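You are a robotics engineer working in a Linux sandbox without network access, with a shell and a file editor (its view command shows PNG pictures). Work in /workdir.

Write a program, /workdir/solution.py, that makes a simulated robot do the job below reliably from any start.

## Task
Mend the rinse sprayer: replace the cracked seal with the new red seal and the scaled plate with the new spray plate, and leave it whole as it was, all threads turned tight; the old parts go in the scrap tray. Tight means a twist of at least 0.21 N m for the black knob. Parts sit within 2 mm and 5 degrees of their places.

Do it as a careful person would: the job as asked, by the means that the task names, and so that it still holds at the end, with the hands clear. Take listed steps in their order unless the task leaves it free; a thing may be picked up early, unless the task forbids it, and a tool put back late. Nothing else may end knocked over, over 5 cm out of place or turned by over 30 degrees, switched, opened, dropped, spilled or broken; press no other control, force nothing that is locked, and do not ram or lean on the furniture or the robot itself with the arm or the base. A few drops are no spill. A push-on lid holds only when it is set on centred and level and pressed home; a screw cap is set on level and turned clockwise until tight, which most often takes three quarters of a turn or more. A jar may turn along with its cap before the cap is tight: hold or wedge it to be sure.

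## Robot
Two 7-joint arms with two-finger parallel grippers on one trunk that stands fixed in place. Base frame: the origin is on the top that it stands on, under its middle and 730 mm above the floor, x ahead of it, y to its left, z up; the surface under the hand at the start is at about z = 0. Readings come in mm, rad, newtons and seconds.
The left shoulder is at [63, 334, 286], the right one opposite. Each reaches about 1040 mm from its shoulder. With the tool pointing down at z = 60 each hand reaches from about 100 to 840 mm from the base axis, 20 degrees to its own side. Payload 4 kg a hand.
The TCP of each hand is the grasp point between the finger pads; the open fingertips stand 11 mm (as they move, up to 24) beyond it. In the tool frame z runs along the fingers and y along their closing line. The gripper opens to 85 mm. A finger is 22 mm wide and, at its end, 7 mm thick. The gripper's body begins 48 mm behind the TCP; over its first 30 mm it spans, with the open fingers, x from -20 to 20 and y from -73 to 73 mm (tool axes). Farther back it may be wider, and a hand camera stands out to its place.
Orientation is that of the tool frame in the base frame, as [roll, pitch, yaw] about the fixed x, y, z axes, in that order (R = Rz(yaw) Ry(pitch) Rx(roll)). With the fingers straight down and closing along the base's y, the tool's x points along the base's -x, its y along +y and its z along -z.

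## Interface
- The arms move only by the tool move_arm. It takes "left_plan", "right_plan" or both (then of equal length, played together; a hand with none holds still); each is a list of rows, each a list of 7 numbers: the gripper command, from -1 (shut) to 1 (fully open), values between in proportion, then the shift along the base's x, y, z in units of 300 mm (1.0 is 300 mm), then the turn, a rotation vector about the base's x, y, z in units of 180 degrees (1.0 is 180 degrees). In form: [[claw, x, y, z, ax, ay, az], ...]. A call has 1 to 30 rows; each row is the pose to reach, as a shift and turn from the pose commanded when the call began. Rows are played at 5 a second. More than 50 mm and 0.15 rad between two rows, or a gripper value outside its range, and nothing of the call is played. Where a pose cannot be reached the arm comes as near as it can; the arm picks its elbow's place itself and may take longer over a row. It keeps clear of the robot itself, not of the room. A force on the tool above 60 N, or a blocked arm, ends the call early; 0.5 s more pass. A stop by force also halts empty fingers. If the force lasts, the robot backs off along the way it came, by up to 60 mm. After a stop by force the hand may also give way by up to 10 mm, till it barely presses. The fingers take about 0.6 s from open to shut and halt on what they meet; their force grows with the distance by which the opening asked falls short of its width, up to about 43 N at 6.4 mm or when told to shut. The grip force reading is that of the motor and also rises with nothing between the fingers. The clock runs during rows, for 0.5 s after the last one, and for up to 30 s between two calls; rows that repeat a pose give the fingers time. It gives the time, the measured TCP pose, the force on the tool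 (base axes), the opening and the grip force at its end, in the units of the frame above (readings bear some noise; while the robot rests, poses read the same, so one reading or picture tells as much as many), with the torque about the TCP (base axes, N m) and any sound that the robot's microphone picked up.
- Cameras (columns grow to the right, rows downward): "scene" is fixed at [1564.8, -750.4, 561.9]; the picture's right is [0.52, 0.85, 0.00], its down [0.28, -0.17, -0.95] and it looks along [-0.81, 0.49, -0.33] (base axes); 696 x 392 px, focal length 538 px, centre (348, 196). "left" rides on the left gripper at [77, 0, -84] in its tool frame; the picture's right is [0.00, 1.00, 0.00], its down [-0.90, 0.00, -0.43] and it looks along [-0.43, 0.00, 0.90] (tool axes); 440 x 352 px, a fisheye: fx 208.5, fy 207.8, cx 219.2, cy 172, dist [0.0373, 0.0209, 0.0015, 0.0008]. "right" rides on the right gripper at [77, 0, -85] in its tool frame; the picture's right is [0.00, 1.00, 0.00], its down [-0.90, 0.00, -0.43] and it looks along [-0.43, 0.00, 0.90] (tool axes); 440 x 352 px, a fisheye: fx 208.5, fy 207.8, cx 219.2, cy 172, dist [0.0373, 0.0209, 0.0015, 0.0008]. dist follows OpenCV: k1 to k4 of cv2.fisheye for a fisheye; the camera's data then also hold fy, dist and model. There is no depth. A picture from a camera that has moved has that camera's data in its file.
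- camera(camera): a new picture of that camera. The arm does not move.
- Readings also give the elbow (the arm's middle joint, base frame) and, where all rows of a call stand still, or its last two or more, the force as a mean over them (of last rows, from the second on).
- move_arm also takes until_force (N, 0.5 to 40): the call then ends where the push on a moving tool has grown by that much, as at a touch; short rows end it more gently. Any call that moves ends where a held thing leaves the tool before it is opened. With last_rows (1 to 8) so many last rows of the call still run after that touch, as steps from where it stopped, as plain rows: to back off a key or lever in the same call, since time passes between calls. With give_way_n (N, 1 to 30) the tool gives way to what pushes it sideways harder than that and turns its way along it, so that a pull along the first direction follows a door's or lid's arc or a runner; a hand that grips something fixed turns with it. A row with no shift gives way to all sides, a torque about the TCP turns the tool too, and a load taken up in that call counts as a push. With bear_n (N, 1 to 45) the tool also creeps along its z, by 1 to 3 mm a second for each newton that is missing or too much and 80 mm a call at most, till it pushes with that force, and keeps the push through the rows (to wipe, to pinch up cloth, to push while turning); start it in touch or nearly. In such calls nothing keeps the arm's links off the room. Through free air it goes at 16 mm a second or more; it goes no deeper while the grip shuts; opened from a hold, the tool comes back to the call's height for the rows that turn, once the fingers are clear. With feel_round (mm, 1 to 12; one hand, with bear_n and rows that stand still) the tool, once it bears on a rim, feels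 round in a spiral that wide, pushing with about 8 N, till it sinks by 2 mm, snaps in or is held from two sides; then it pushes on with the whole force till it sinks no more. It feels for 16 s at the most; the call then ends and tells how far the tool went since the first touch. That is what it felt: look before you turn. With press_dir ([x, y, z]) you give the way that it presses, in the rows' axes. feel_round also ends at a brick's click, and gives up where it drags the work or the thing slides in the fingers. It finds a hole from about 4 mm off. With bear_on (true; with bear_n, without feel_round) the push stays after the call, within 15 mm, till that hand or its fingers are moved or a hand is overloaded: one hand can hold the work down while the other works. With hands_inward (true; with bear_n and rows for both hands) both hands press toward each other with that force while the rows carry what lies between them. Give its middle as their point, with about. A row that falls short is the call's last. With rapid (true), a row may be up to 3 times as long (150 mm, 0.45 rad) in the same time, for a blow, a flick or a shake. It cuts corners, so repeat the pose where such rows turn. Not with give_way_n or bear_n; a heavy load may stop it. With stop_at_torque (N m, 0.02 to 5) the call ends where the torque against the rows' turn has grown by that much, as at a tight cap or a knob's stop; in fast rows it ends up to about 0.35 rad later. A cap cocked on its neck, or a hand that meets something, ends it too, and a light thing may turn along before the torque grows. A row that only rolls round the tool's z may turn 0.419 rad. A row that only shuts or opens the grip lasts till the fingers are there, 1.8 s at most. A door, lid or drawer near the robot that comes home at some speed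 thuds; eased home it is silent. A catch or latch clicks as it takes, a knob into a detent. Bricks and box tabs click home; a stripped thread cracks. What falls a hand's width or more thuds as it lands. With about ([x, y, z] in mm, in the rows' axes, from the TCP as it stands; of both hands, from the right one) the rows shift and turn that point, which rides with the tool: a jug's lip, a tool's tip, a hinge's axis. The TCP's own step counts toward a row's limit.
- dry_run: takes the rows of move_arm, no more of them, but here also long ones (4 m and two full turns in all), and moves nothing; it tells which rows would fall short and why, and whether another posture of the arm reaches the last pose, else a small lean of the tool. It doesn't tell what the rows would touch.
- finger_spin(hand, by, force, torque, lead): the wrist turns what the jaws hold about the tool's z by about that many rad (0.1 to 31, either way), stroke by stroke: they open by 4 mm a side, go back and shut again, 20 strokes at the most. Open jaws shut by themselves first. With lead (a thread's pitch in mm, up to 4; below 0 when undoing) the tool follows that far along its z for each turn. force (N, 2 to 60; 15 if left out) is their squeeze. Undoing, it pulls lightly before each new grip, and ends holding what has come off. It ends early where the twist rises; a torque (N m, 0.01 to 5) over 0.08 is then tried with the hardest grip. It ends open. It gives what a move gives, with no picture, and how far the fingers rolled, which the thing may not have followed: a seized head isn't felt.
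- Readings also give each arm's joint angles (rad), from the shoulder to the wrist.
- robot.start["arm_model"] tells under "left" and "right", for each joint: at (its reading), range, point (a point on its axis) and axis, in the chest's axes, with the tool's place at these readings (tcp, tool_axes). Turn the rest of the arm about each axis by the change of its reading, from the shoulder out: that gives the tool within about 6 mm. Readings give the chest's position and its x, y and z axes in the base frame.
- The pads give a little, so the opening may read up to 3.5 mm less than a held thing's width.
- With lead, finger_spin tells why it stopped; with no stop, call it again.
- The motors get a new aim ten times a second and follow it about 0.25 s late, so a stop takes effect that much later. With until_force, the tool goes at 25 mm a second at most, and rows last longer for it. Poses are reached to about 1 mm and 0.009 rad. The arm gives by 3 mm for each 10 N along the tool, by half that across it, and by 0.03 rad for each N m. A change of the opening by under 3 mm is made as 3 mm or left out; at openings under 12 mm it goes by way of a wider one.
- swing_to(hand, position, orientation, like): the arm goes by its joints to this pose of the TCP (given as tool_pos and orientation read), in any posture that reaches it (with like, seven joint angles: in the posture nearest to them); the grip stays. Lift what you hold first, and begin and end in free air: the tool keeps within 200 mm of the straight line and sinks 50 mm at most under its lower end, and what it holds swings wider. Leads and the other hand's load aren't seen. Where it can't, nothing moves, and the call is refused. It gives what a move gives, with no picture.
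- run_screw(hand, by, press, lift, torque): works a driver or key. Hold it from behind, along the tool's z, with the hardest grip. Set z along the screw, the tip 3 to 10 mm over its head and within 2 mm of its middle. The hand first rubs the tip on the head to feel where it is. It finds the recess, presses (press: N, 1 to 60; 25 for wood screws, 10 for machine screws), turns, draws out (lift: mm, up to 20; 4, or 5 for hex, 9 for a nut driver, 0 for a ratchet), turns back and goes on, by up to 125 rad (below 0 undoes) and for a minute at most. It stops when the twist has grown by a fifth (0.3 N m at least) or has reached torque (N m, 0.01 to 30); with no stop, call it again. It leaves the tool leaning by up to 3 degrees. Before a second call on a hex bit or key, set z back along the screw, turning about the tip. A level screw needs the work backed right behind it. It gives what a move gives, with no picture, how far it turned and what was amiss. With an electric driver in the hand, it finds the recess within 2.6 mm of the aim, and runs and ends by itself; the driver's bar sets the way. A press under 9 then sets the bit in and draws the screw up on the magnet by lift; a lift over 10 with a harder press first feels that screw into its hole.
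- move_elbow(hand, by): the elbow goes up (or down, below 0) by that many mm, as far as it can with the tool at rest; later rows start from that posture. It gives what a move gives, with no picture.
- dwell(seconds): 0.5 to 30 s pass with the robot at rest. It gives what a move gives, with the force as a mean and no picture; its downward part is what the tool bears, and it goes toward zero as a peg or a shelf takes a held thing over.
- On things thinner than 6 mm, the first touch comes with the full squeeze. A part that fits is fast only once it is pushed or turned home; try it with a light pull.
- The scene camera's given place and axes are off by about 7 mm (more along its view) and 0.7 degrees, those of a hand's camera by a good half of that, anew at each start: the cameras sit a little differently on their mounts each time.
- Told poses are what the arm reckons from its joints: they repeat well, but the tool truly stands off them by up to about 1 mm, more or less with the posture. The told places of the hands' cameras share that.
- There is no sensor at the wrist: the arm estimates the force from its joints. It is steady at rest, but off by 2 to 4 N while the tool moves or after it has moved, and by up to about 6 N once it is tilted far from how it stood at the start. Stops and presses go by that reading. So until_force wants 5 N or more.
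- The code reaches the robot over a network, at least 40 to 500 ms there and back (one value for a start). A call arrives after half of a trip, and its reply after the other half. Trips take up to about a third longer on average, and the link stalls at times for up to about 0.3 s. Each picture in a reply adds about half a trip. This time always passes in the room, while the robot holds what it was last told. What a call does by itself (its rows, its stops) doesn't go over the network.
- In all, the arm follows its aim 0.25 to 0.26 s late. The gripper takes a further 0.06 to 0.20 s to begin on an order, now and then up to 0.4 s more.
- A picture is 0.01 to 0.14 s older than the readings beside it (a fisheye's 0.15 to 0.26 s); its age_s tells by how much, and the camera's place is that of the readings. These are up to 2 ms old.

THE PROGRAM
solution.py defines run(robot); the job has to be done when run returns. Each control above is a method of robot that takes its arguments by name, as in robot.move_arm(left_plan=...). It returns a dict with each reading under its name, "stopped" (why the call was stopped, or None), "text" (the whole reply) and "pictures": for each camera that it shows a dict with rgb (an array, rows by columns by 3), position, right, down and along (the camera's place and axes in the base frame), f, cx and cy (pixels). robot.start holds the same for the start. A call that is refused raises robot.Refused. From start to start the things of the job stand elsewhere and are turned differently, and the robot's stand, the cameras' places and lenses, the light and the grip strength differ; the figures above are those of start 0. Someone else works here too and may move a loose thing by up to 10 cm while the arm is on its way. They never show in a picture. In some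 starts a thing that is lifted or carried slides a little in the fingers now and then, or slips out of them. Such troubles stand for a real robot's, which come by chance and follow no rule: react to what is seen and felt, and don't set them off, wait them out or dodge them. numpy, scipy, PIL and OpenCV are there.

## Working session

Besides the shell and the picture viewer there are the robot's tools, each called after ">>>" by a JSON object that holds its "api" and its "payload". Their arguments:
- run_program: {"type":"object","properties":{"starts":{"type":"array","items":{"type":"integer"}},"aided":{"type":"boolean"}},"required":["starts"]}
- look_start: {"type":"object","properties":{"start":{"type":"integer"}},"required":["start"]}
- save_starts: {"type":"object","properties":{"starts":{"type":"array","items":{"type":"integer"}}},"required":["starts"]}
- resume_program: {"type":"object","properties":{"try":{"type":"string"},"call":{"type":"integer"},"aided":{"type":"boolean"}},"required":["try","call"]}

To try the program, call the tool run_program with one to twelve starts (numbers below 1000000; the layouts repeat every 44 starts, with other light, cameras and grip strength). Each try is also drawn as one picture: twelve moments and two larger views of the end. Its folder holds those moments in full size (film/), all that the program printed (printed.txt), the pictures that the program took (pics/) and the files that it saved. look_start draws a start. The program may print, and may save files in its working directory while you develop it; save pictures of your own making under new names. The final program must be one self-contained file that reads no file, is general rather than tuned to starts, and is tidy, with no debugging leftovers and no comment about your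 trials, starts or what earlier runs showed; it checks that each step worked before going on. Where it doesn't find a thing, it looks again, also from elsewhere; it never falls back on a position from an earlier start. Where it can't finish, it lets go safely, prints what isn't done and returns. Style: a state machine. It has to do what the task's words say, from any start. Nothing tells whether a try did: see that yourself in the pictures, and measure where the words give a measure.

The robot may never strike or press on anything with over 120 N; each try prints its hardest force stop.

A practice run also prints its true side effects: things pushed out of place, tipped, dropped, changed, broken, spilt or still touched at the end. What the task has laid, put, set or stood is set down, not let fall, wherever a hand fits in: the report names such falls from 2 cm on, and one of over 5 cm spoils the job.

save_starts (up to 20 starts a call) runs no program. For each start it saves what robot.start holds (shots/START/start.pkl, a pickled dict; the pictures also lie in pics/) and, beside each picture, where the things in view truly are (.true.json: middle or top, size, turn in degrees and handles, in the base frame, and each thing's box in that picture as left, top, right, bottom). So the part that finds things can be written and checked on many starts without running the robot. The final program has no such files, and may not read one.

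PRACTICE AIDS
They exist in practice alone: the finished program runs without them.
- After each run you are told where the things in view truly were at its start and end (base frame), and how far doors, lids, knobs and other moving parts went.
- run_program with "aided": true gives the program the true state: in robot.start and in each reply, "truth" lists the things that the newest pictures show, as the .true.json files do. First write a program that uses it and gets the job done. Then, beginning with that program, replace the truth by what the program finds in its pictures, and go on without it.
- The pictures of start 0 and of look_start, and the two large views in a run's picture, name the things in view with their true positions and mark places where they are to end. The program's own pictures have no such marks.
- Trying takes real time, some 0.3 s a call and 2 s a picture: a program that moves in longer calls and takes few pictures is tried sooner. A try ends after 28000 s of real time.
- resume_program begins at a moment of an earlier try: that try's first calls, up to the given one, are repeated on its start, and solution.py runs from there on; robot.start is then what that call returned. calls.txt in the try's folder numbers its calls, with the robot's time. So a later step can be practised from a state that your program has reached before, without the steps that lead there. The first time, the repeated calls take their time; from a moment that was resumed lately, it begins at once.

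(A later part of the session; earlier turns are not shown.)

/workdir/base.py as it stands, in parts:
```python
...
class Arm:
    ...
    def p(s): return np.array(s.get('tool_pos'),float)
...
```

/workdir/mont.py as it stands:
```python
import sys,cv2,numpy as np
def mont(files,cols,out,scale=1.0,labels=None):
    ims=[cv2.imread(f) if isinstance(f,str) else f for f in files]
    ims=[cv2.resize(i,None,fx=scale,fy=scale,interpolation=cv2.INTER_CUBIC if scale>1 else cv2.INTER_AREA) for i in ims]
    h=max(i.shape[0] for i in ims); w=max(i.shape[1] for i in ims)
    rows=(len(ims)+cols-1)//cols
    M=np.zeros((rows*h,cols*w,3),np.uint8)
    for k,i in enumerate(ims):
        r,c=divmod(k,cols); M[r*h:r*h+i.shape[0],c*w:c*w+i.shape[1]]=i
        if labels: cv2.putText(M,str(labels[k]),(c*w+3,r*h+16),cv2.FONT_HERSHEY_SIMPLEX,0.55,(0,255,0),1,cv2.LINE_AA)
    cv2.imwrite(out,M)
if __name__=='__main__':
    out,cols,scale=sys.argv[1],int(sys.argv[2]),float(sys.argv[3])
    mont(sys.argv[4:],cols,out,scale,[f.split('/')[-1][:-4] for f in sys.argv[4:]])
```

>>> {"api": "run_program", "payload": {"starts": [2,3,33,13,7,39], "aided": true}}

```text
start 2: the program ran to its end; ended at 446 s after 254 calls; force stops 0; side effects: none; picture: runs/007_start2/film.png
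truly, at the start (base frame, mm): rinse sprayer middle [426.0, 36.0, 85.0], turned 103.0 degrees; red seal middle [586.0, 273.0, 13.0], turned 63.0 degrees; spray plate middle [424.0, 169.0, 14.0], turned 99.0 degrees; blue guard ring middle [426.0, 36.0, 141.0], turned 103.0 degrees; black knob middle [426.0, 36.0, 152.0], turned 103.0 degrees; cracked seal middle [426.0, 36.0, 118.0], turned 103.0 degrees; scaled plate middle [426.0, 36.0, 129.0], turned 103.0 degrees; scrap tray top [500.0, -290.0, 12.0], turned 90.0 degrees; sprayer leaflet middle [177.0, -16.0, 133.0], turned 91.0 degrees; yellow prep board middle [500.0, 10.0, 4.0], turned 90.0 degrees; scrap tray middle [500.0, -290.0, 21.0], turned 90.0 degrees
truly, at the end (base frame, mm): rinse sprayer middle [426.0, 36.0, 85.0], turned 104.0 degrees; red seal middle [426.0, 37.0, 118.0], turned 30.0 degrees; spray plate middle [426.0, 36.0, 129.0], turned -33.0 degrees; blue guard ring middle [426.0, 35.0, 141.0], turned 102.0 degrees; black knob middle [426.0, 36.0, 153.0], turned 10.0 degrees; cracked seal middle [527.0, -246.0, 17.0], turned 95.0 degrees; scaled plate middle [468.0, -245.0, 18.0], turned 84.0 degrees; scrap tray top [499.0, -288.0, 12.0], turned 91.0 degrees; yellow prep board middle [500.0, 10.0, 4.0], turned 90.0 degrees; sprayer leaflet middle [177.0, -16.0, 133.0], turned 91.0 degrees; scrap tray middle [499.0, -288.0, 21.0], turned 91.0 degrees; brown carton back bottom flap middle [529.0, 85.0, -210.0], turned to 0.0 degrees (shut 90.0, open 0.0); teal prep board middle [430.0, 10.0, -226.0], turned 90.0 degrees
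truly, parts that move: brown carton back bottom flap turns from 90 (shut) to 0 (open) degrees: 0 at the start, 0 to 0 on the way, 0 at the end; brown carton front bottom flap turns from 90 (shut) to 0 (open) degrees: 0 at the start, 0 to 0 on the way, 0 at the end; brown carton left bottom flap turns from 90 (shut) to 0 (open) degrees: 0 at the start, 0 to 0 on the way, 0 at the end
, 36.0, 157.0], 110.0, 0), ('rinse sprayer', [426.0, 36.0, 85.0], 104.0, 0), ('blue guard ring', [427.0, 35.0, 141.0], 102.0, 0)] 712
pre: t=381.1 p=[425.5, 36.6, 178.5] psi=1.428 F=[3.4, -0.1, 1.1] Tz=0.17 w=27.6 gf=33.1 el=553 q7=-1.33 
tighten: t=385.5 p=[425.0, 35.6, 178.0] psi=-2.773 F=[2.2, 0.1, 3.3] Tz=0.11 w=27.6 gf=32.6 el=546 q7=1.32 
pre: t=391.7 p=[425.6, 36.3, 177.9] psi=1.424 F=[1.5, -0.8, 0.8] Tz=0.18 w=27.3 gf=33.0 el=541 q7=-1.29 
tighten: t=396.1 p=[425.4, 35.8, 177.5] psi=-2.779 F=[2.4, -1.0, 1.8] Tz=0.18 w=27.3 gf=32.6 el=551 q7=1.34 
     [('black knob', [426.0, 36.0, 156.0], -10.0, 0), ('rinse sprayer', [426.0, 36.0, 85.0], 104.0, 0), ('blue guard ring', [426.0, 35.0, 141.0], 102.0, 0)] 759
pre: t=402.5 p=[425.5, 36.3, 176.7] psi=1.426 F=[2.7, -1.3, 0.3] Tz=0.18 w=27.6 gf=32.5 el=545 q7=-1.30 
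tighten: t=406.9 p=[425.5, 35.9, 176.5] psi=-2.778 F=[2.4, -0.5, 0.3] Tz=0.28 w=27.6 gf=32.3 el=539 q7=1.31 
pre: t=413.1 p=[425.6, 36.5, 176.2] psi=1.426 F=[1.4, -1.4, -0.4] Tz=0.32 w=27.6 gf=32.5 el=552 q7=-1.32 
tighten: t=416.9 p=[425.5, 36.1, 175.8] psi=-2.784 F=[1.6, -0.7, 1.1] Tz=0.23 w=27.6 gf=32.0 el=544 q7=1.33 
     [('black knob', [426.0, 36.0, 154.0], -130.0, 0), ('rinse sprayer', [426.0, 36.0, 85.0], 104.0, 0), ('blue guard ring', [426.0, 35.0, 141.0], 102.0, 0)] 802
pre: t=423.2 p=[425.5, 36.1, 175.5] psi=1.419 F=[1.7, -0.9, 0.4] Tz=0.05 w=27.3 gf=32.9 el=538 q7=-1.28 
tighten: t=424.8 p=[425.5, 36.1, 175.3] psi=0.555 F=[1.8, 1.1, 2.2] Tz=0.25 w=27.3 gf=32.8 el=631 q7=-0.79 stopped in row 3 (left hand): the torque grew by the amount asked; the commanded pose is now the measured one
     [('black knob', [426.0, 36.0, 154.0], -179.0, 0), ('rinse sprayer', [426.0, 36.0, 85.0], 104.0, 0), ('blue guard ring', [426.0, 35.0, 141.0], 102.0, 0)] 819
spin: t=435.0 p=[425.6, 36.4, 175.4] psi=-1.379 F=[-0.5, 1.7, -0.2] Tz=0.15 w=41.6 gf=0.0 el=654 q7=0.74 
{'stopped': None, 't': 435.0, 'fingers rolled': 1.501, 'strokes': 2, 'pictures': {}}
     [('black knob', [426.0, 36.0, 153.0], 95.0, 0), ('rinse sprayer', [426.0, 36.0, 85.0], 104.0, 0), ('blue guard ring', [426.0, 35.0, 141.0], 102.0, 0)] 847
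spin: t=442.8 p=[425.5, 36.4, 175.0] psi=-2.876 F=[-1.2, -0.1, -0.4] Tz=0.05 w=41.6 gf=0.1 el=646 q7=1.95 
{'stopped': None, 't': 442.8, 'fingers rolled': 1.501, 'strokes': 2, 'pictures': {}}
     [('black knob', [426.0, 36.0, 153.0], 10.0, 0), ('rinse sprayer', [426.0, 36.0, 85.0], 104.0, 0), ('blue guard ring', [426.0, 35.0, 141.0], 102.0, 0)] 870

start 3: the program ran to its end; ended at 522 s after 266 calls; force stops 0; side effects: none; picture: runs/007_start3/film.png
truly, at the start (base frame, mm): rinse sprayer middle [519.0, 54.0, 85.0], turned 27.0 degrees; red seal middle [715.0, 94.0, 13.0], turned -7.0 degrees; spray plate middle [440.0, 185.0, 14.0], turned -26.0 degrees; blue guard ring middle [519.0, 54.0, 141.0], turned 27.0 degrees; black knob middle [519.0, 54.0, 152.0], turned 27.0 degrees; cracked seal middle [519.0, 54.0, 118.0], turned 27.0 degrees; scaled plate middle [519.0, 54.0, 129.0], turned 27.0 degrees; scrap tray top [301.0, -113.0, 12.0], turned 45.0 degrees; sprayer leaflet middle [283.0, 299.0, 133.0], turned 44.0 degrees; yellow prep board middle [515.0, 98.0, 4.0], turned 45.0 degrees
truly, at the end (base frame, mm): rinse sprayer middle [519.0, 54.0, 85.0], turned 27.0 degrees; red seal middle [518.0, 54.0, 118.0], turned -18.0 degrees; spray plate middle [518.0, 54.0, 129.0], turned -173.0 degrees; blue guard ring middle [518.0, 54.0, 141.0], turned 26.0 degrees; black knob middle [519.0, 54.0, 152.0], turned -144.0 degrees; cracked seal middle [354.0, -100.0, 17.0], turned 4.0 degrees; scaled plate middle [314.0, -60.0, 18.0], turned 1.0 degrees; scrap tray top [305.0, -109.0, 12.0], turned 45.0 degrees; yellow prep board middle [515.0, 98.0, 4.0], turned 45.0 degrees; scrap tray middle [305.0, -109.0, 21.0], turned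 45.0 degrees; sprayer leaflet middle [283.0, 299.0, 133.0], turned 44.0 degrees; teal prep board middle [453.0, 127.0, -226.0], turned 45.0 degrees
27.2 gf=42.7 el=538 q7=-1.46 
tighten: t=443.7 p=[518.7, 54.5, 174.4] psi=-2.640 F=[-1.5, -1.0, -2.9] Tz=-0.09 w=27.2 gf=42.3 el=523 q7=1.44 
pre: t=451.6 p=[519.2, 54.4, 175.4] psi=1.557 F=[-0.4, 0.4, 0.3] Tz=0.01 w=27.5 gf=43.2 el=549 q7=-1.49 
tighten: t=456.5 p=[518.9, 54.7, 173.9] psi=-2.642 F=[-0.5, 0.0, 0.7] Tz=-0.03 w=27.5 gf=42.3 el=539 q7=1.49 
     [('black knob', [519.0, 54.0, 154.0], 26.0, 0), ('rinse sprayer', [519.0, 54.0, 85.0], 27.0, 0), ('blue guard ring', [518.0, 54.0, 141.0], 26.0, 0)] 903
pre: t=464.5 p=[519.3, 54.5, 175.1] psi=1.557 F=[-1.3, 0.2, 0.5] Tz=0.04 w=27.5 gf=42.6 el=532 q7=-1.44 
tighten: t=468.6 p=[518.5, 54.4, 173.6] psi=-2.642 F=[-1.5, -0.3, -0.6] Tz=-0.06 w=27.5 gf=42.7 el=528 q7=1.46 
pre: t=475.9 p=[519.2, 54.5, 173.9] psi=1.555 F=[-1.6, 1.3, -0.3] Tz=0.02 w=27.2 gf=41.8 el=539 q7=-1.46 
tighten: t=481.6 p=[518.9, 54.2, 173.1] psi=-2.639 F=[-1.0, -2.1, 0.3] Tz=0.02 w=27.2 gf=42.5 el=621 q7=2.22 
     [('black knob', [519.0, 54.0, 152.0], -94.0, 0), ('rinse sprayer', [519.0, 54.0, 85.0], 27.0, 0), ('blue guard ring', [518.0, 54.0, 141.0], 26.0, 0)] 967
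pre: t=489.0 p=[519.0, 54.9, 172.7] psi=1.559 F=[-0.2, 0.1, 0.1] Tz=-0.03 w=27.5 gf=43.0 el=528 q7=-1.43 
tighten: t=490.4 p=[519.4, 54.8, 172.6] psi=1.140 F=[-0.2, -0.1, 0.3] Tz=-0.19 w=27.5 gf=43.1 el=542 q7=-1.05 stopped in row 3 (left hand): the torque grew by the amount asked; the commanded pose is now the measured one
     [('black knob', [519.0, 54.0, 152.0], -118.0, 0), ('rinse sprayer', [519.0, 54.0, 85.0], 27.0, 0), ('blue guard ring', [518.0, 54.0, 141.0], 26.0, 0)] 984
spin: t=506.0 p=[519.7, 54.6, 172.9] psi=0.015 F=[-1.4, 0.1, 0.0] Tz=-0.05 w=41.5 gf=0.1 el=614 q7=-0.33 the twist at the wrist rose to the torque asked for
{'stopped': 'the twist at the wrist rose to the torque asked for', 't': 506.0, 'fingers rolled': 0.017, 'strokes': 2, 'pictures': {}}
     [('black knob', [519.0, 54.0, 152.0], -133.0, 0), ('rinse sprayer', [519.0, 54.0, 85.0], 27.0, 0), ('blue guard ring', [518.0, 54.0, 141.0], 26.0, 0)] 1012
spin: t=518.8 p=[519.7, 54.5, 172.8] psi=-0.152 F=[-0.7, -0.4, -0.4] Tz=-0.03 w=41.5 gf=0.1 el=617 q7=-0.19 the twist at the wrist rose to the torque asked for
{'stopped': 'the twist at the wrist rose to the torque asked for', 't': 518.8, 'fingers rolled': 0.017, 'strokes': 2, 'pictures': {}}
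     [('black knob', [519.0, 54.0, 152.0], -144.0, 0), ('rinse sprayer', [519.0, 54.0, 85.0], 27.0, 0), ('blue guard ring', [518.0, 54.0, 141.0], 26.0, 0)] 1038

start 33: the program ran to its end; ended at 426 s after 251 calls; force stops 0; side effects: none; picture: runs/007_start33/film.png
truly, at the start (base frame, mm): rinse sprayer middle [609.0, -131.0, 85.0], turned 6.0 degrees; red seal middle [769.0, -309.0, 13.0], turned 178.0 degrees; spray plate middle [738.0, -169.0, 14.0], turned -19.0 degrees; blue guard ring middle [609.0, -131.0, 141.0], turned 6.0 degrees; black knob middle [609.0, -131.0, 152.0], turned 6.0 degrees; cracked seal middle [609.0, -131.0, 118.0], turned 6.0 degrees; scaled plate middle [609.0, -131.0, 129.0], turned 6.0 degrees; scrap tray top [335.0, -195.0, 12.0], turned 0.0 degrees; sprayer leaflet middle [536.0, 133.0, 133.0], turned 8.0 degrees; scrap tray middle [335.0, -195.0, 21.0], turned 0.0 degrees
truly, at the end (base frame, mm): rinse sprayer middle [609.0, -131.0, 85.0], turned 6.0 degrees; red seal middle [610.0, -132.0, 118.0], turned -162.0 degrees; spray plate middle [609.0, -131.0, 129.0], turned 19.0 degrees; blue guard ring middle [610.0, -131.0, 141.0], turned 7.0 degrees; black knob middle [609.0, -131.0, 154.0], turned -134.0 degrees; cracked seal middle [293.0, -224.0, 17.0], turned 13.0 degrees; scaled plate middle [293.0, -172.0, 18.0], turned 22.0 degrees; scrap tray top [334.0, -198.0, 12.0], turned 1.0 degrees; yellow prep board middle [635.0, -193.0, 4.0], turned 0.0 degrees; sprayer leaflet middle [536.0, 133.0, 133.0], turned 8.0 degrees; scrap tray middle [334.0, -198.0, 21.0], turned 1.0 degrees
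[609.0, -131.0, 85.0], 6.0, 0), ('blue guard ring', [610.0, -131.0, 141.0], 7.0, 0)] 695
pre: t=357.6 p=[609.1, -131.5, 180.2] psi=2.450 F=[-4.1, -3.7, 2.7] Tz=0.19 w=27.6 gf=41.9 el=508 q7=1.57 
tighten: t=361.6 p=[608.8, -130.9, 179.3] psi=-1.756 F=[-2.1, -0.8, 0.6] Tz=0.22 w=27.6 gf=41.3 el=527 q7=-1.59 
     [('black knob', [609.0, -131.0, 158.0], -164.0, 0), ('rinse sprayer', [609.0, -131.0, 85.0], 6.0, 0), ('blue guard ring', [610.0, -131.0, 141.0], 7.0, 0)] 715
pre: t=368.1 p=[608.6, -131.1, 180.0] psi=2.452 F=[-1.9, -0.8, 0.4] Tz=0.09 w=27.2 gf=41.4 el=525 q7=1.61 
tighten: t=372.3 p=[608.8, -131.6, 179.2] psi=-1.752 F=[-3.9, -3.2, 0.9] Tz=0.14 w=27.2 gf=40.8 el=523 q7=-1.57 
pre: t=379.0 p=[608.8, -131.1, 179.4] psi=2.442 F=[-2.5, 0.7, 0.8] Tz=0.02 w=27.6 gf=41.8 el=511 q7=1.57 
tighten: t=384.4 p=[608.8, -131.6, 178.4] psi=-1.754 F=[-3.7, -3.2, 1.2] Tz=-0.09 w=27.6 gf=41.4 el=536 q7=-1.61 
     [('black knob', [609.0, -131.0, 156.0], 77.0, 0), ('rinse sprayer', [609.0, -131.0, 85.0], 6.0, 0), ('blue guard ring', [610.0, -131.0, 141.0], 7.0, 0)] 770
pre: t=391.1 p=[609.3, -131.5, 177.8] psi=2.447 F=[-1.3, -0.6, 0.9] Tz=0.08 w=27.6 gf=41.4 el=520 q7=1.59 
tighten: t=396.5 p=[609.2, -130.9, 177.0] psi=-1.754 F=[-1.7, -0.9, 1.6] Tz=0.12 w=27.6 gf=40.9 el=532 q7=-1.60 
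pre: t=403.0 p=[608.6, -130.9, 177.9] psi=2.452 F=[-3.1, 0.8, 0.3] Tz=-0.08 w=27.2 gf=41.9 el=512 q7=1.57 
tighten: t=406.8 p=[609.3, -131.3, 177.3] psi=-0.326 F=[-1.0, -0.6, 2.1] Tz=0.02 w=27.2 gf=41.9 el=586 q7=-0.48 stopped in row 8 (right hand): the torque grew by the amount asked; the commanded pose is now the measured one
     [('black knob', [609.0, -131.0, 155.0], 40.0, 0), ('rinse sprayer', [609.0, -131.0, 85.0], 6.0, 0), ('blue guard ring', [610.0, -131.0, 141.0], 7.0, 0)] 828
spin: t=416.9 p=[609.3, -131.3, 177.5] psi=-0.347 F=[-1.1, 0.3, 0.2] Tz=0.01 w=41.2 gf=0.1 el=589 q7=-0.79 
{'stopped': None, 't': 416.9, 'fingers rolled': 1.501, 'strokes': 2, 'pictures': {}}
     [('black knob', [609.0, -131.0, 155.0], -47.0, 0), ('rinse sprayer', [609.0, -131.0, 85.0], 6.0, 0), ('blue guard ring', [610.0, -131.0, 141.0], 7.0, 0)] 858
spin: t=424.4 p=[609.2, -131.3, 177.1] psi=-1.848 F=[-1.3, 0.8, 0.2] Tz=0.11 w=41.2 gf=0.0 el=591 q7=-2.06 
{'stopped': None, 't': 424.4, 'fingers rolled': 1.501, 'strokes': 2, 'pictures': {}}
     [('black knob', [609.0, -131.0, 154.0], -134.0, 0), ('rinse sprayer', [609.0, -131.0, 85.0], 6.0, 0), ('blue guard ring', [610.0, -131.0, 141.0], 7.0, 0)] 885

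start 13: the program ran to its end; ended at 484 s after 261 calls; force stops 0; side effects: none; picture: runs/007_start13/film.png
truly, at the start (base frame, mm): rinse sprayer middle [601.0, 206.0, 85.0], turned 156.0 degrees; red seal middle [406.0, 263.0, 13.0], turned 75.0 degrees; spray plate middle [442.0, 111.0, 14.0], turned -160.0 degrees; blue guard ring middle [601.0, 206.0, 141.0], turned 156.0 degrees; black knob middle [601.0, 206.0, 152.0], turned 156.0 degrees; cracked seal middle [601.0, 206.0, 118.0], turned 156.0 degrees; scaled plate middle [601.0, 206.0, 129.0], turned 156.0 degrees; scrap tray top [922.0, 193.0, 12.0], turned -180.0 degrees; sprayer leaflet middle [505.0, -136.0, 133.0], turned 170.0 degrees
truly, at the end (base frame, mm): rinse sprayer middle [601.0, 206.0, 85.0], turned 156.0 degrees; red seal middle [602.0, 206.0, 118.0], turned 76.0 degrees; spray plate middle [601.0, 205.0, 129.0], turned -16.0 degrees; blue guard ring middle [602.0, 206.0, 141.0], turned 155.0 degrees; black knob middle [601.0, 206.0, 152.0], turned 104.0 degrees; cracked seal middle [884.0, 222.0, 17.0], turned 161.0 degrees; scaled plate middle [881.0, 167.0, 18.0], turned 160.0 degrees; scrap tray top [921.0, 195.0, 12.0], turned 180.0 degrees; yellow prep board middle [622.0, 192.0, 4.0], turned -180.0 degrees; sprayer leaflet middle [505.0, -136.0, 133.0], turned 170.0 degrees; scrap tray middle [921.0, 195.0, 21.0], turned 180.0 degrees; brown carton front bottom flap middle [685.0, 229.0, -220.0], turned to 0.0 degrees (shut 90.0, open 0.0); brown carton left bottom flap middle [720.0, 225.0, -213.0], turned to 0.0 degrees (shut 90.0, open 0.0); teal prep board middle [590.0, 130.0, -226.0], turned 180.0 degrees
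truly, parts that move: brown carton front bottom flap turns from 90 (shut) to 0 (open) degrees: 0 at the start, 0 to 0 on the way, 0 at the end; brown carton left bottom flap turns from 90 (shut) to 0 (open) degrees: 0 at the start, 0 to 0 on the way, 0 at the end
 
tighten: t=405.6 p=[601.3, 206.0, 176.1] psi=-2.330 F=[-0.6, -0.2, -0.2] Tz=-0.01 w=27.6 gf=23.2 el=531 q7=1.53 
pre: t=412.2 p=[601.5, 205.5, 176.0] psi=1.875 F=[2.9, -0.4, 0.3] Tz=-0.02 w=27.2 gf=23.5 el=524 q7=-1.49 
tighten: t=416.1 p=[601.4, 206.5, 175.2] psi=-2.327 F=[0.5, 0.4, -0.3] Tz=0.04 w=27.2 gf=22.6 el=526 q7=1.51 
     [('black knob', [601.0, 206.0, 154.0], -74.0, 0), ('rinse sprayer', [601.0, 206.0, 85.0], 156.0, 0), ('blue guard ring', [602.0, 206.0, 141.0], 156.0, 0)] 818
pre: t=423.3 p=[601.4, 205.7, 175.5] psi=1.878 F=[-0.3, 0.0, 0.1] Tz=-0.13 w=27.6 gf=22.7 el=540 q7=-1.53 
tighten: t=430.3 p=[601.3, 206.4, 174.6] psi=-2.320 F=[-0.5, 0.3, 0.1] Tz=-0.11 w=27.6 gf=22.8 el=529 q7=1.51 
pre: t=437.0 p=[601.2, 206.4, 174.3] psi=1.872 F=[0.4, 0.1, -1.3] Tz=-0.09 w=27.6 gf=22.3 el=524 q7=-1.48 
tighten: t=442.7 p=[601.1, 206.0, 173.5] psi=-2.323 F=[0.3, 1.0, -0.4] Tz=-0.03 w=27.6 gf=22.5 el=607 q7=2.25 
     [('black knob', [601.0, 206.0, 152.0], 165.0, 0), ('rinse sprayer', [601.0, 206.0, 85.0], 156.0, 0), ('blue guard ring', [602.0, 206.0, 141.0], 156.0, 0)] 894
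pre: t=449.9 p=[601.2, 206.2, 173.8] psi=1.875 F=[-0.1, -0.8, -0.8] Tz=-0.13 w=27.2 gf=23.0 el=508 q7=-1.45 
tighten: t=450.9 p=[601.2, 206.2, 173.8] psi=1.791 F=[0.0, 0.6, -0.3] Tz=-0.15 w=27.2 gf=22.7 el=513 q7=-1.37 stopped in row 2 (left hand): the torque grew by the amount asked; the commanded pose is now the measured one
     [('black knob', [601.0, 206.0, 152.0], 161.0, 0), ('rinse sprayer', [601.0, 206.0, 85.0], 156.0, 0), ('blue guard ring', [602.0, 206.0, 141.0], 156.0, 0)] 910
spin: t=468.0 p=[601.8, 206.5, 174.0] psi=0.485 F=[0.7, 0.4, -1.0] Tz=0.03 w=41.6 gf=0.1 el=604 q7=-0.50 the twist at the wrist rose to the torque asked for
{'stopped': 'the twist at the wrist rose to the torque asked for', 't': 468.0, 'fingers rolled': 0.489, 'strokes': 2, 'pictures': {}}
     [('black knob', [601.0, 206.0, 152.0], 128.0, 0), ('rinse sprayer', [601.0, 206.0, 85.0], 156.0, 0), ('blue guard ring', [602.0, 206.0, 141.0], 155.0, 0)] 945
spin: t=481.7 p=[602.0, 206.3, 174.0] psi=0.080 F=[0.2, -0.6, -0.8] Tz=-0.13 w=41.6 gf=0.0 el=607 q7=-0.16 the twist at the wrist rose to the torque asked for
{'stopped': 'the twist at the wrist rose to the torque asked for', 't': 481.7, 'fingers rolled': 0.14, 'strokes': 2, 'pictures': {}}
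     [('black knob', [601.0, 206.0, 152.0], 104.0, 0), ('rinse sprayer', [601.0, 206.0, 85.0], 156.0, 0), ('blue guard ring', [602.0, 206.0, 141.0], 155.0, 0)] 971

start 7: the program ran to its end; ended at 496 s after 251 calls; force stops 0; side effects: none; picture: runs/007_start7/film.png
truly, at the start (base frame, mm): rinse sprayer middle [443.0, -41.0, 85.0], turned 62.0 degrees; red seal middle [586.0, -69.0, 13.0], turned -115.0 degrees; spray plate middle [439.0, 112.0, 14.0], turned -48.0 degrees; blue guard ring middle [443.0, -41.0, 141.0], turned 62.0 degrees; black knob middle [443.0, -41.0, 152.0], turned 62.0 degrees; cracked seal middle [443.0, -41.0, 118.0], turned 62.0 degrees; scaled plate middle [443.0, -41.0, 129.0], turned 62.0 degrees; scrap tray top [492.0, -380.0, 12.0], turned 90.0 degrees; sprayer leaflet middle [180.0, -22.0, 133.0], turned 90.0 degrees; yellow prep board middle [494.0, -80.0, 4.0], turned 90.0 degrees; scrap tray middle [492.0, -380.0, 21.0], turned 90.0 degrees
truly, at the end (base frame, mm): rinse sprayer middle [444.0, -41.0, 85.0], turned 62.0 degrees; red seal middle [444.0, -41.0, 128.0], turned -136.0 degrees; spray plate middle [444.0, -41.0, 139.0], turned -169.0 degrees; blue guard ring middle [443.0, -41.0, 151.0], turned 78.0 degrees; black knob middle [444.0, -41.0, 162.0], turned 104.0 degrees; cracked seal middle [444.0, -41.0, 118.0], turned 75.0 degrees; scaled plate middle [459.0, -336.0, 18.0], turned 43.0 degrees; scrap tray top [493.0, -379.0, 12.0], turned 90.0 degrees; yellow prep board middle [494.0, -80.0, 4.0], turned 90.0 degrees; sprayer leaflet middle [180.0, -22.0, 133.0], turned 90.0 degrees; scrap tray middle [493.0, -379.0, 21.0], turned 90.0 degrees
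7, 2.0] Tz=-0.02 w=27.2 gf=37.2 el=538 q7=1.48 
     [('black knob', [444.0, -41.0, 162.0], 71.0, 0), ('rinse sprayer', [443.0, -41.0, 85.0], 62.0, 0), ('blue guard ring', [443.0, -41.0, 151.0], 64.0, 0)] 796
pre: t=438.6 p=[443.3, -40.9, 180.8] psi=1.328 F=[-1.9, -0.1, 3.1] Tz=-0.2 w=27.5 gf=37.2 el=552 q7=-1.48 
tighten: t=440.6 p=[443.7, -41.4, 180.8] psi=0.656 F=[-1.2, -1.1, 2.0] Tz=-0.05 w=27.5 gf=36.6 el=608 q7=-1.09 stopped in row 3 (left hand): the torque grew by the amount asked; the commanded pose is now the measured one
     [('black knob', [444.0, -41.0, 162.0], 37.0, 1), ('rinse sprayer', [443.0, -41.0, 85.0], 62.0, 0), ('blue guard ring', [443.0, -41.0, 151.0], 67.0, 0)] 839
pre: t=445.2 p=[443.4, -41.0, 180.6] psi=1.330 F=[-0.8, -1.9, 0.7] Tz=-0.11 w=27.5 gf=36.9 el=554 q7=-1.50 
tighten: t=451.3 p=[443.0, -41.4, 180.8] psi=-2.874 F=[-3.7, -3.0, 2.6] Tz=-0.09 w=27.5 gf=37.3 el=539 q7=1.49 
     [('black knob', [444.0, -41.0, 162.0], 155.0, 0), ('rinse sprayer', [444.0, -41.0, 85.0], 62.0, 0), ('blue guard ring', [443.0, -41.0, 151.0], 67.0, 0)] 883
pre: t=459.7 p=[443.6, -41.0, 180.7] psi=1.335 F=[-2.0, 0.4, 2.1] Tz=-0.13 w=27.5 gf=36.9 el=545 q7=-1.47 
tighten: t=465.1 p=[443.3, -41.6, 180.7] psi=-2.866 F=[-0.9, -0.7, 3.9] Tz=-0.1 w=27.5 gf=37.6 el=539 q7=1.48 
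pre: t=472.6 p=[443.7, -41.8, 180.9] psi=1.340 F=[-2.8, -0.4, 4.4] Tz=-0.38 w=27.2 gf=36.8 el=545 q7=-1.48 
tighten: t=473.8 p=[443.4, -41.3, 180.9] psi=1.175 F=[-1.2, -0.2, 0.2] Tz=-0.1 w=27.2 gf=36.7 el=562 q7=-1.37 stopped in row 2 (left hand): the torque grew by the amount asked; the commanded pose is now the measured one
     [('black knob', [444.0, -41.0, 162.0], -83.0, 1), ('rinse sprayer', [444.0, -41.0, 85.0], 62.0, 0), ('blue guard ring', [443.0, -41.0, 151.0], 79.0, 0)] 966
spin: t=484.8 p=[442.9, -42.1, 180.5] psi=-1.468 F=[-1.8, -0.4, 1.1] Tz=0.07 w=41.2 gf=0.0 el=620 q7=0.58 
{'stopped': None, 't': 484.8, 'fingers rolled': 1.501, 'strokes': 2, 'pictures': {}}
     [('black knob', [444.0, -42.0, 162.0], -170.0, 0), ('rinse sprayer', [444.0, -41.0, 85.0], 62.0, 0), ('blue guard ring', [443.0, -41.0, 151.0], 78.0, 0)] 993
spin: t=493.0 p=[443.1, -41.6, 180.9] psi=-2.967 F=[-1.9, -1.2, -0.4] Tz=-0.07 w=41.2 gf=0.1 el=602 q7=1.86 
{'stopped': None, 't': 493.0, 'fingers rolled': 1.501, 'strokes': 2, 'pictures': {}}
     [('black knob', [444.0, -41.0, 162.0], 104.0, 0), ('rinse sprayer', [444.0, -41.0, 85.0], 62.0, 0), ('blue guard ring', [443.0, -41.0, 151.0], 78.0, 0)] 1016

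start 39: the program ran to its end; ended at 572 s after 288 calls; force stops 0; side effects: spray knob on the floor; picture: runs/007_start39/film.png
truly, at the start (base frame, mm): rinse sprayer middle [556.0, -189.0, 85.0], turned 41.0 degrees; red seal middle [834.0, -128.0, 13.0], turned -16.0 degrees; spray plate middle [706.0, -82.0, 14.0], turned 124.0 degrees; blue guard ring middle [556.0, -189.0, 141.0], turned 41.0 degrees; black knob middle [556.0, -189.0, 152.0], turned 41.0 degrees; cracked seal middle [556.0, -189.0, 118.0], turned 41.0 degrees; scaled plate middle [556.0, -189.0, 129.0], turned 41.0 degrees; scrap tray top [310.0, -200.0, 12.0], turned 0.0 degrees; scrap tray middle [310.0, -200.0, 21.0], turned 0.0 degrees; sprayer leaflet middle [629.0, 132.0, 133.0], turned -4.0 degrees; yellow prep board middle [610.0, -200.0, 4.0], turned 0.0 degrees
truly, at the end (base frame, mm): rinse sprayer middle [562.0, -191.0, 85.0], turned 26.0 degrees; red seal middle [834.0, -128.0, 13.0], turned -16.0 degrees; spray plate middle [706.0, -82.0, 14.0], turned 124.0 degrees; blue guard ring middle [563.0, -190.0, 133.0], turned -41.0 degrees; black knob middle [2824.0, -1461.0, -716.0], turned -42.0 degrees; cracked seal middle [269.0, -229.0, 17.0], turned 59.0 degrees; scaled plate middle [267.0, -171.0, 18.0], turned 63.0 degrees; scrap tray top [309.0, -201.0, 12.0], turned 0.0 degrees; yellow prep board middle [610.0, -200.0, 4.0], turned 0.0 degrees; scrap tray middle [309.0, -201.0, 21.0], turned 0.0 degrees; sprayer leaflet middle [629.0, 132.0, 133.0], turned -4.0 degrees
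 ('blue guard ring', [563.0, -191.0, 133.0], -41.0, 0)] 797
pre: t=493.1 p=[571.3, -190.9, 173.4] psi=2.389 F=[-4.6, -2.8, 1.4] Tz=-0.06 w=20.1 gf=2.3 el=420 q7=1.34 
tighten: t=498.8 p=[569.3, -188.6, 171.1] psi=-1.821 F=[-8.0, 2.6, -1.2] Tz=-0.15 w=20.5 gf=3.7 el=570 q7=-2.62 
pre: t=506.6 p=[571.6, -191.0, 172.2] psi=2.389 F=[-3.3, -0.9, -0.2] Tz=0.01 w=20.1 gf=2.5 el=413 q7=1.34 
tighten: t=511.5 p=[569.5, -188.0, 170.4] psi=-1.819 F=[-6.1, 1.6, -2.0] Tz=-0.11 w=20.5 gf=3.8 el=575 q7=-2.60 
     [('black knob', [2824.0, -1461.0, -716.0], -42.0, 90), ('rinse sprayer', [562.0, -191.0, 85.0], 26.0, 0), ('blue guard ring', [563.0, -191.0, 133.0], -41.0, 0)] 836
pre: t=519.5 p=[571.6, -191.1, 171.3] psi=2.385 F=[-2.7, -3.7, 1.5] Tz=-0.1 w=20.5 gf=2.1 el=421 q7=1.34 
tighten: t=526.5 p=[569.5, -188.5, 169.6] psi=-1.815 F=[-5.9, 1.2, 0.8] Tz=-0.13 w=20.5 gf=3.2 el=569 q7=-2.62 
pre: t=534.1 p=[571.3, -190.7, 170.5] psi=2.385 F=[-2.3, -2.0, 2.2] Tz=-0.1 w=20.5 gf=1.4 el=414 q7=1.33 
tighten: t=540.8 p=[569.5, -188.8, 168.8] psi=-1.823 F=[-5.0, 1.3, 0.3] Tz=-0.14 w=20.5 gf=2.5 el=575 q7=-2.61 
     [('black knob', [2824.0, -1461.0, -716.0], -42.0, 90), ('rinse sprayer', [562.0, -191.0, 85.0], 26.0, 0), ('blue guard ring', [563.0, -191.0, 133.0], -41.0, 0)] 875
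pre: t=548.5 p=[571.5, -190.4, 169.6] psi=2.385 F=[-4.0, -2.4, 0.1] Tz=-0.19 w=20.5 gf=1.9 el=419 q7=1.34 
tighten: t=549.8 p=[572.0, -193.6, 169.4] psi=2.170 F=[-1.4, 1.5, 1.6] Tz=-0.15 w=20.1 gf=0.9 el=422 q7=1.13 stopped in row 3 (right hand): the torque grew by the amount asked; the commanded pose is now the measured one
     [('black knob', [2824.0, -1461.0, -716.0], -42.0, 90), ('rinse sprayer', [562.0, -191.0, 85.0], 26.0, 0), ('blue guard ring', [563.0, -191.0, 133.0], -41.0, 0)] 887
spin: t=561.0 p=[566.0, -192.6, 170.0] psi=-0.422 F=[1.1, -0.5, -1.8] Tz=0.0 w=14.4 gf=0.0 el=566 q7=-1.22 
{'stopped': None, 't': 561.0, 'fingers rolled': 1.501, 'strokes': 2, 'pictures': {}}
     [('black knob', [2824.0, -1461.0, -716.0], -42.0, 90), ('rinse sprayer', [562.0, -191.0, 85.0], 26.0, 0), ('blue guard ring', [563.0, -190.0, 133.0], -41.0, 0)] 904
spin: t=569.0 p=[561.9, -194.5, 170.1] psi=-1.915 F=[0.1, -0.8, 1.1] Tz=-0.08 w=14.1 gf=0.2 el=589 q7=-2.56 
{'stopped': None, 't': 569.0, 'fingers rolled': 1.501, 'strokes': 2, 'pictures': {}}
     [('black knob', [2824.0, -1461.0, -716.0], -42.0, 90), ('rinse sprayer', [562.0, -191.0, 85.0], 26.0, 0), ('blue guard ring', [563.0, -190.0, 133.0], -41.0, 0)] 917
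```

```bash
cd /workdir; sed -e 's/stopped in row \([0-9]*\) ([a-z]* hand)/STOP\1/; s/the force on the tool changed.*/force/; s/rinse sprayer/SP/g; s/\.0,/,/g; s/\.0\]/]/g; s/ el=[0-9]* q7=[-0-9.]*//; s/ psi=[-0-9.]*//' runs/007_start7/printed.txt | awk '/pull/{f=1} f' | cut -c1-170 | head -62
```

```text
pull: t=140.5 p=[442.7, -41.3, 189.9] F=[-1.3, 0.4, -1.3] Tz=-0.18 w=27.5 gf=36.8 
     [('black knob', [462, -190, 65], -86, 0)] 311
set black knob expect 42: t=153.2 p=[462.6, -190.1, 42.9] F=[-0.1, -0.9, 1.8] Tz=0.04 w=27.5 gf=36.6 STOP10: force
     [('black knob', [463, -189, 21], -86, 0)] 319
at blue guard ring: t=163.6 p=[443.2, -41, 156.2] F=[-0.2, -0.3, 0.5] Tz=-0.08 w=74.5 gf=0.1 
grip: t=165.9 p=[442.7, -40.6, 156.7] F=[-0.2, -2.3, 0.9] Tz=-0.12 w=58.8 gf=36.9 
lift: t=169.1 p=[442.9, -41.3, 169.1] F=[0.1, 0, -0.8] Tz=-0.13 w=58.8 gf=37.5 
     [('blue guard ring', [443, -41, 184], 63, 1), ('SP', [443, -41, 85], 62, 0), ('cracked seal', [443, -41, 118], 62, 0)] 337
     [('blue guard ring', [542, 81, 54], 160, 1)] 346
set blue guard ring expect 29.3: t=180.2 p=[542.3, 79.3, 33.1] F=[-1.9, -0.6, 1] Tz=-0.04 w=48.5 gf=2.8 STOP7: force
     [('blue guard ring', [543, 80, 14], 160, 0)] 354
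at scaled plate: t=192.2 p=[443.2, -41, 146] F=[-1.4, 0.4, 1.2] Tz=-0.13 w=66.5 gf=0.0 
grip: t=193.8 p=[443.1, -41.2, 146.4] F=[-0.3, -0.1, 2] Tz=-0.15 w=52.0 gf=33.5 
lift: t=197.1 p=[442.8, -40.8, 158.1] F=[-0.4, -1, -2.1] Tz=-0.18 w=52.0 gf=33.1 
     [('scaled plate', [443, -40, 187], 62, 0), ('SP', [443, -41, 85], 62, 0), ('cracked seal', [444, -41, 118], 62, 0)] 375
tray [ 464. -338.] 780.6663820096264 0.24694582497639303
     [('scaled plate', [464, -337, 68], 47, 14)] 382
set scaled plate expect 40.41335042642495: t=206.9 p=[462.2, -335, 48.8] F=[-0.5, 0.4, 1.6] Tz=0.0 w=52.0 gf=32.8 STOP6: force
     [('scaled plate', [464, -339, 18], 49, 0)] 393
at cracked seal: t=219.1 p=[443.1, -40.8, 136.8] F=[0.7, -1.8, 0.8] Tz=-0.11 w=66.0 gf=0.1 
grip: t=221.0 p=[443.1, -40.9, 137] F=[0.7, -1.4, 0.6] Tz=-0.15 w=52.0 gf=21.8 
lift: t=224.2 p=[443.1, -40.8, 149.1] F=[-1.5, -1.2, -2] Tz=-0.05 w=52.0 gf=22.9 
     [('cracked seal', [444, -42, 119], 66, 1), ('SP', [443, -41, 85], 62, 0), ('cracked seal', [444, -42, 119], 66, 1)] 415
tray [ 518. -338.] 809.9308612468104 0.3396146978119792
     [('cracked seal', [444, -42, 118], 66, 0)] 421
set cracked seal expect 42.01440659259255: t=235.8 p=[515.2, -333.7, 36] F=[-0.7, 0.4, 4.4] Tz=-0.12 w=46.8 gf=0.0 
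     [('cracked seal', [444, -42, 118], 66, 0)] 433
     [('red seal', [586, -69, 13], -115, 0)] 451
at red seal: t=255.0 p=[585.3, -68.9, 31.2] F=[-0.8, -0.8, 0] Tz=0.01 w=68.0 gf=0.0 
grip: t=257.3 p=[585.5, -69.6, 32.6] F=[0.4, -3, 2.3] Tz=0.06 w=47.5 gf=2.6 
     [('red seal', [586, -69, 42], -115, 0)] 459
up: t=258.3 p=[585.6, -68.9, 62.5] F=[0.9, -0.5, -0.8] Tz=-0.13 w=47.5 gf=1.3 
     [('red seal', [444, -40, 169], -144, 0), ('SP', [443, -41, 85], 62, 0)] 468
over: t=264.3 p=[443.8, -40.9, 188.8] F=[-0.7, 0.2, 0] Tz=0.0 w=47.5 gf=1.3 
down red seal seat 136.0: t=269.6 p=[444.1, -41, 158.9] F=[0, -0.9, 1.9] Tz=-0.09 w=51.5 gf=17.9 
down red seal seat 136.0: t=272.6 p=[444, -41.3, 148.5] F=[-0.8, 0.1, 2] Tz=-0.04 w=51.5 gf=17.7 STOP11: force
feel: t=281.0 p=[442.2, -42.6, 147.2] F=[0.5, -0.2, 1.8] Tz=-0.01 w=51.5 gf=22.1 STOP4: it sank and bears again, or is held from two sides; the commanded pose is now th
{'stopped': 'STOP4: it sank and bears again, or is held from two sides; the commanded pose is now the measured one', 't': 281, "left joints allow a turn about the tool's 
down red seal seat 136.0: t=282.6 p=[442, -42.4, 147.2] F=[-0.5, 0.6, 1.8] Tz=0.01 w=51.5 gf=22.0 STOP4: force
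     [('red seal', [443, -42, 128], -144, 1), ('SP', [443, -41, 85], 62, 0)] 499
push: t=286.5 p=[442.7, -42.5, 146.5] F=[0.2, -0.7, -0.6] Tz=-0.05 w=51.5 gf=21.8 STOP13: force
     [('red seal', [443, -42, 128], -144, 0), ('SP', [443, -41, 85], 62, 0)] 509
     [('spray plate', [439, 112, 14], -48, 0)] 519
at spray plate: t=299.8 p=[438.7, 111.3, 31.1] F=[-1.6, -1.1, 1.1] Tz=0.04 w=68.8 gf=0.0 
grip: t=302.1 p=[438.8, 111.3, 31.5] F=[-1.2, -1, 1.5] Tz=0.01 w=52.0 gf=33.9 
     [('spray plate', [439, 112, 44], -48, 0)] 527
up: t=303.1 p=[438.1, 110.8, 62] F=[-1, -1.2, -1.5] Tz=-0.12 w=52.0 gf=34.3 
     [('spray plate', [444, -41, 171], 177, 0), ('SP', [443, -41, 85], 62, 0)] 543
over: t=311.9 p=[443.3, -40.9, 188.8] F=[-1.4, -0.9, 0.3] Tz=-0.07 w=52.0 gf=34.3 
down spray plate seat 146.0: t=317.2 p=[442.8, -40.7, 158.5] F=[-0.6, -0.9, 0.2] Tz=-0.1 w=52.0 gf=34.0 
down spray plate seat 146.0: t=319.1 p=[442.9, -40.8, 156.4] F=[-1.8, -1.3, 2] Tz=-0.02 w=52.0 gf=34.4 STOP5: force
     [('spray plate', [444, -41, 139], 177, 0), ('SP', [443, -41, 85], 62, 0)] 555
push: t=322.9 p=[442.9, -40.8, 156.4] F=[-0.7, -0.9, 0.9] Tz=0.05 w=52.0 gf=33.8 STOP13: force
     [('spray plate', [444, -41, 139], 177, 0), ('SP', [443, -41, 85], 62, 0)] 568
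     [('blue guard ring', [543, 80, 14], 160, 0)] 576
at blue guard ring: t=335.7 p=[543.4, 80.1, 29.4] F=[-1.3, -0.6, 0.8] Tz=-0.13 w=76.0 gf=0.1 
grip: t=338.0 p=[543.4, 79.9, 30.8] F=[-0.8, -0.3, 2.1] Tz=-0.15 w=50.8 gf=2.7 
     [('blue guard ring', [543, 80, 43], 161, 0)] 584
up: t=339.0 p=[542.9, 79.6, 59.1] F=[-0.7, -0.1, 0.1] Tz=-0.08 w=50.5 gf=1.5 
     [('blue guard ring', [443, -40, 170], 64, 0), ('SP', [443, -41, 85], 62, 0)] 597
over: t=346.8 p=[443.2, -41, 187.6] F=[-0.4, 0.4, -0.9] Tz=0.05 w=50.5 gf=1.4 
down blue guard ring seat 156.3: t=350.0 p=[442.9, -41.3, 176.1] F=[-0.9, -1.4, -1.4] Tz=-0.08 w=56.0 gf=17.5 STOP10: force
```

```bash
cd /workdir; cat > lg.sh <<'E'
#!/bin/bash
sed -e 's/stopped in row \([0-9]*\) ([a-z]* hand)/STOP\1/; s/the force on the tool changed.*/force/; s/rinse sprayer/SP/g; s/\.0,/,/g; s/\.0\]/]/g; s/ el=[0-9]* q7=[-0-9.]*//; s/ psi=[-0-9.]*//; s/ Tz=[-0-9.]*//' $1
E
chmod +x lg.sh; for s in 2 3 33 13; do echo == $s; ./lg.sh runs/007_start$s/printed.txt | awk '/at blue guard/{f=1} /^pre:/{f=0} f' | grep -E "^(grip|lift|set|up|down|feel|push)" | sed -E 's/t=[0-9.]+ p=\[[-0-9.]+, [-0-9.]+, ([-0-9.]+)\] F=\[.*\]/z=\1/; s/STOP[0-9]*: force/S/; s/(guard ring|plate|seal|expect|seat) //g' | cut -c1-60 | tr '\n' '|'; echo; done
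```

```text
== 2
grip: z=156.6 w=58.8 gf=41.3 |lift: z=168.1 w=58.8 gf=41.3 |set blue 29.3: z=28.8 w=48.4 gf=1.8 S|grip: z=147 w=51.5 gf=33.2 |lift: z=157.8 w=51.5 gf=33.6 |set scaled 35.73290083423018: z=35.9 w=51.5 gf=33.8 S|grip: z=136.1 w=51.5 gf=19.8 |lift: z=148.6 w=51.5 gf=19.9 |set cracked 37.899422264638346: z=38.5 w=46.3 gf=2.2 S|grip: z=32.1 w=48.1 gf=1.4 |up: z=61.5 w=47.6 gf=1.2 |down red 136.0: z=159.2 w=51.5 gf=17.7 |down red 136.0: z=136.4 w=51.5 gf=17.6 S|push: z=132.3 w=51.5 gf=19.7 S|grip: z=31.3 w=51.5 gf=36.8 |up: z=61.8 w=51.5 gf=36.9 |down spray 146.0: z=158.6 w=51.2 gf=35.5 |down spray 146.0: z=146.3 w=51.2 gf=35.1 S|push: z=146.3 w=51.2 gf=35.4 S|grip: z=31.1 w=50.7 gf=2.6 |up: z=60 w=50.7 gf=1.6 |down blue 156.3: z=157.1 w=58.8 gf=38.8 |down blue 156.3: z=157.1 w=58.8 gf=38.4 S|push: z=157 w=58.8 gf=38.5 S|grip: z=42.5 w=27.3 gf=32.5 |up: z=71.9 w=27.3 gf=32.5 |down black knob 174: z=194 w=27.3 gf=32.6 S|feel: z=181.7 w=27.3 gf=33.3 STOP4: it sank and bears again,|down black knob 174: z=181.7 w=27.3 gf=33.8 S|
== 3
grip: z=157.3 w=58.8 gf=42.9 |lift: z=168.9 w=58.8 gf=42.9 |set blue 29.3: z=31.9 w=48.8 gf=2.3 S|grip: z=147.1 w=50.5 gf=43.1 |lift: z=158.7 w=50.5 gf=43.0 |set scaled 35.0: z=36 w=50.5 gf=42.6 S|grip: z=136.6 w=50.5 gf=16.7 |lift: z=148.2 w=50.5 gf=17.1 |set cracked 35.0: z=34.6 w=46.5 gf=2.2 S|grip: z=31.2 w=48.0 gf=2.0 STOP3: the held thing left the to|up: z=60.2 w=48.0 gf=1.9 |down red 136.0: z=159.7 w=52.0 gf=24.8 |down red 136.0: z=147 w=52.0 gf=25.3 S|push: z=138.9 w=52.0 gf=25.2 |grip: z=30.9 w=52.0 gf=39.6 |up: z=61.2 w=52.0 gf=39.4 |down spray 146.0: z=159.4 w=51.5 gf=38.8 |down spray 146.0: z=146.3 w=51.5 gf=38.7 S|push: z=145.9 w=51.5 gf=38.6 S|grip: z=31.2 w=50.5 gf=2.7 |up: z=60 w=50.5 gf=1.8 |down blue 156.3: z=157.7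 w=58.8 gf=44.3 |down blue 156.3: z=157.6 w=58.8 gf=43.4 S|push: z=157.3 w=58.8 gf=43.7 S|grip: z=42.6 w=27.5 gf=43.3 |up: z=73 w=27.5 gf=43.0 |down black knob 174: z=181.3 w=27.5 gf=42.9 S|
== 33
grip: z=156.5 w=58.9 gf=41.7 |lift: z=168.8 w=58.9 gf=42.4 |set blue 29.3: z=31.4 w=48.8 gf=2.8 STOP7: the held thing le|grip: z=146.8 w=52.0 gf=37.1 |lift: z=158.6 w=52.0 gf=36.4 |set scaled 35.0: z=47.2 w=52.0 gf=36.1 S|grip: z=136.4 w=52.0 gf=28.9 |lift: z=148.6 w=52.0 gf=28.0 |set cracked 35.0: z=45.7 w=45.2 gf=2.8 S|grip: z=32 w=47.2 gf=1.3 |up: z=60.7 w=47.2 gf=1.5 |down red 136.0: z=158.3 w=50.8 gf=19.1 |down red 136.0: z=136.9 w=50.8 gf=18.2 S|push: z=133.7 w=50.4 gf=21.2 |grip: z=30.7 w=50.8 gf=35.6 |up: z=59.1 w=50.8 gf=35.8 |down spray 146.0: z=158.4 w=50.8 gf=36.2 |down spray 146.0: z=145.7 w=50.8 gf=35.7 |down spray 146.0: z=145.7 w=50.8 gf=35.2 S|push: z=144.8 w=50.4 gf=42.2 S|grip: z=31 w=49.6 gf=2.5 |up: z=60.2 w=49.2 gf=1.9 |down blue 156.3: z=159.7 w=59.2 gf=39.5 |down blue 156.3: z=159.3 w=59.2 gf=38.7 S|push: z=155.3 w=58.9 gf=39.1 S|grip: z=42.7 w=27.2 gf=41.9 |up: z=72.8 w=27.2 gf=42.3 |down black knob 174: z=182.2 w=27.2 gf=41.8 S|
== 13
grip: z=156.2 w=58.8 gf=33.6 |lift: z=168.7 w=58.8 gf=33.8 |set blue 29.3: z=32.5 w=49.6 gf=2.1 S|grip: z=147.2 w=51.7 gf=31.9 |lift: z=158.7 w=51.7 gf=32.7 |set scaled 43.278251878766895: z=48.8 w=51.2 gf=30.2 S|grip: z=136.1 w=51.7 gf=14.3 |lift: z=148.2 w=51.7 gf=15.1 |set cracked 42.81952662584089: z=49.7 w=47.6 gf=1.5 S|grip: z=32.2 w=45.6 gf=2.0 |up: z=61.5 w=45.6 gf=1.9 |down red 136.0: z=159.5 w=50.4 gf=11.6 |down red 136.0: z=136.3 w=50.4 gf=11.1 S|push: z=133.2 w=50.0 gf=19.0 |grip: z=31.4 w=51.7 gf=34.1 |up: z=61.7 w=51.7 gf=33.9 |down spray 146.0: z=159.2 w=50.8 gf=30.6 |down spray 146.0: z=147 w=50.8 gf=30.5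 S|push: z=146.9 w=50.8 gf=30.6 S|grip: z=30.7 w=50.8 gf=3.5 |up: z=59.4 w=50.4 gf=2.0 |down blue 156.3: z=158.4 w=58.8 gf=29.6 |down blue 156.3: z=158.4 w=58.8 gf=30.7 S|push: z=158 w=58.8 gf=30.5 S|grip: z=42.8 w=27.6 gf=22.6 |up: z=71.8 w=27.6 gf=22.6 |down black knob 174: z=181.8 w=27.6 gf=22.7 S|
```

```bash
cd /workdir; cat > sh.py <<'E'
import pickle,sys,cv2,numpy as np
from mont import mont
def load(r): return pickle.load(open(f'runs/{r}/shots.pkl','rb'))
def bgr(p): return np.ascontiguousarray(p['rgb'][:,:,::-1])
E
python3 -c "
from sh import *
S=load('007_start33')
sel=[s for s in S if s['tag'].split()[0] in('held','top','over','beside','done','lifted')]
ims=[bgr(s['pic'])[60:290,120:320] for s in sel]
mont(ims,8,'v/a.png',1.2,[s['tag'][:20] for s in sel]); print(len(sel))
"
```

```text
31
```

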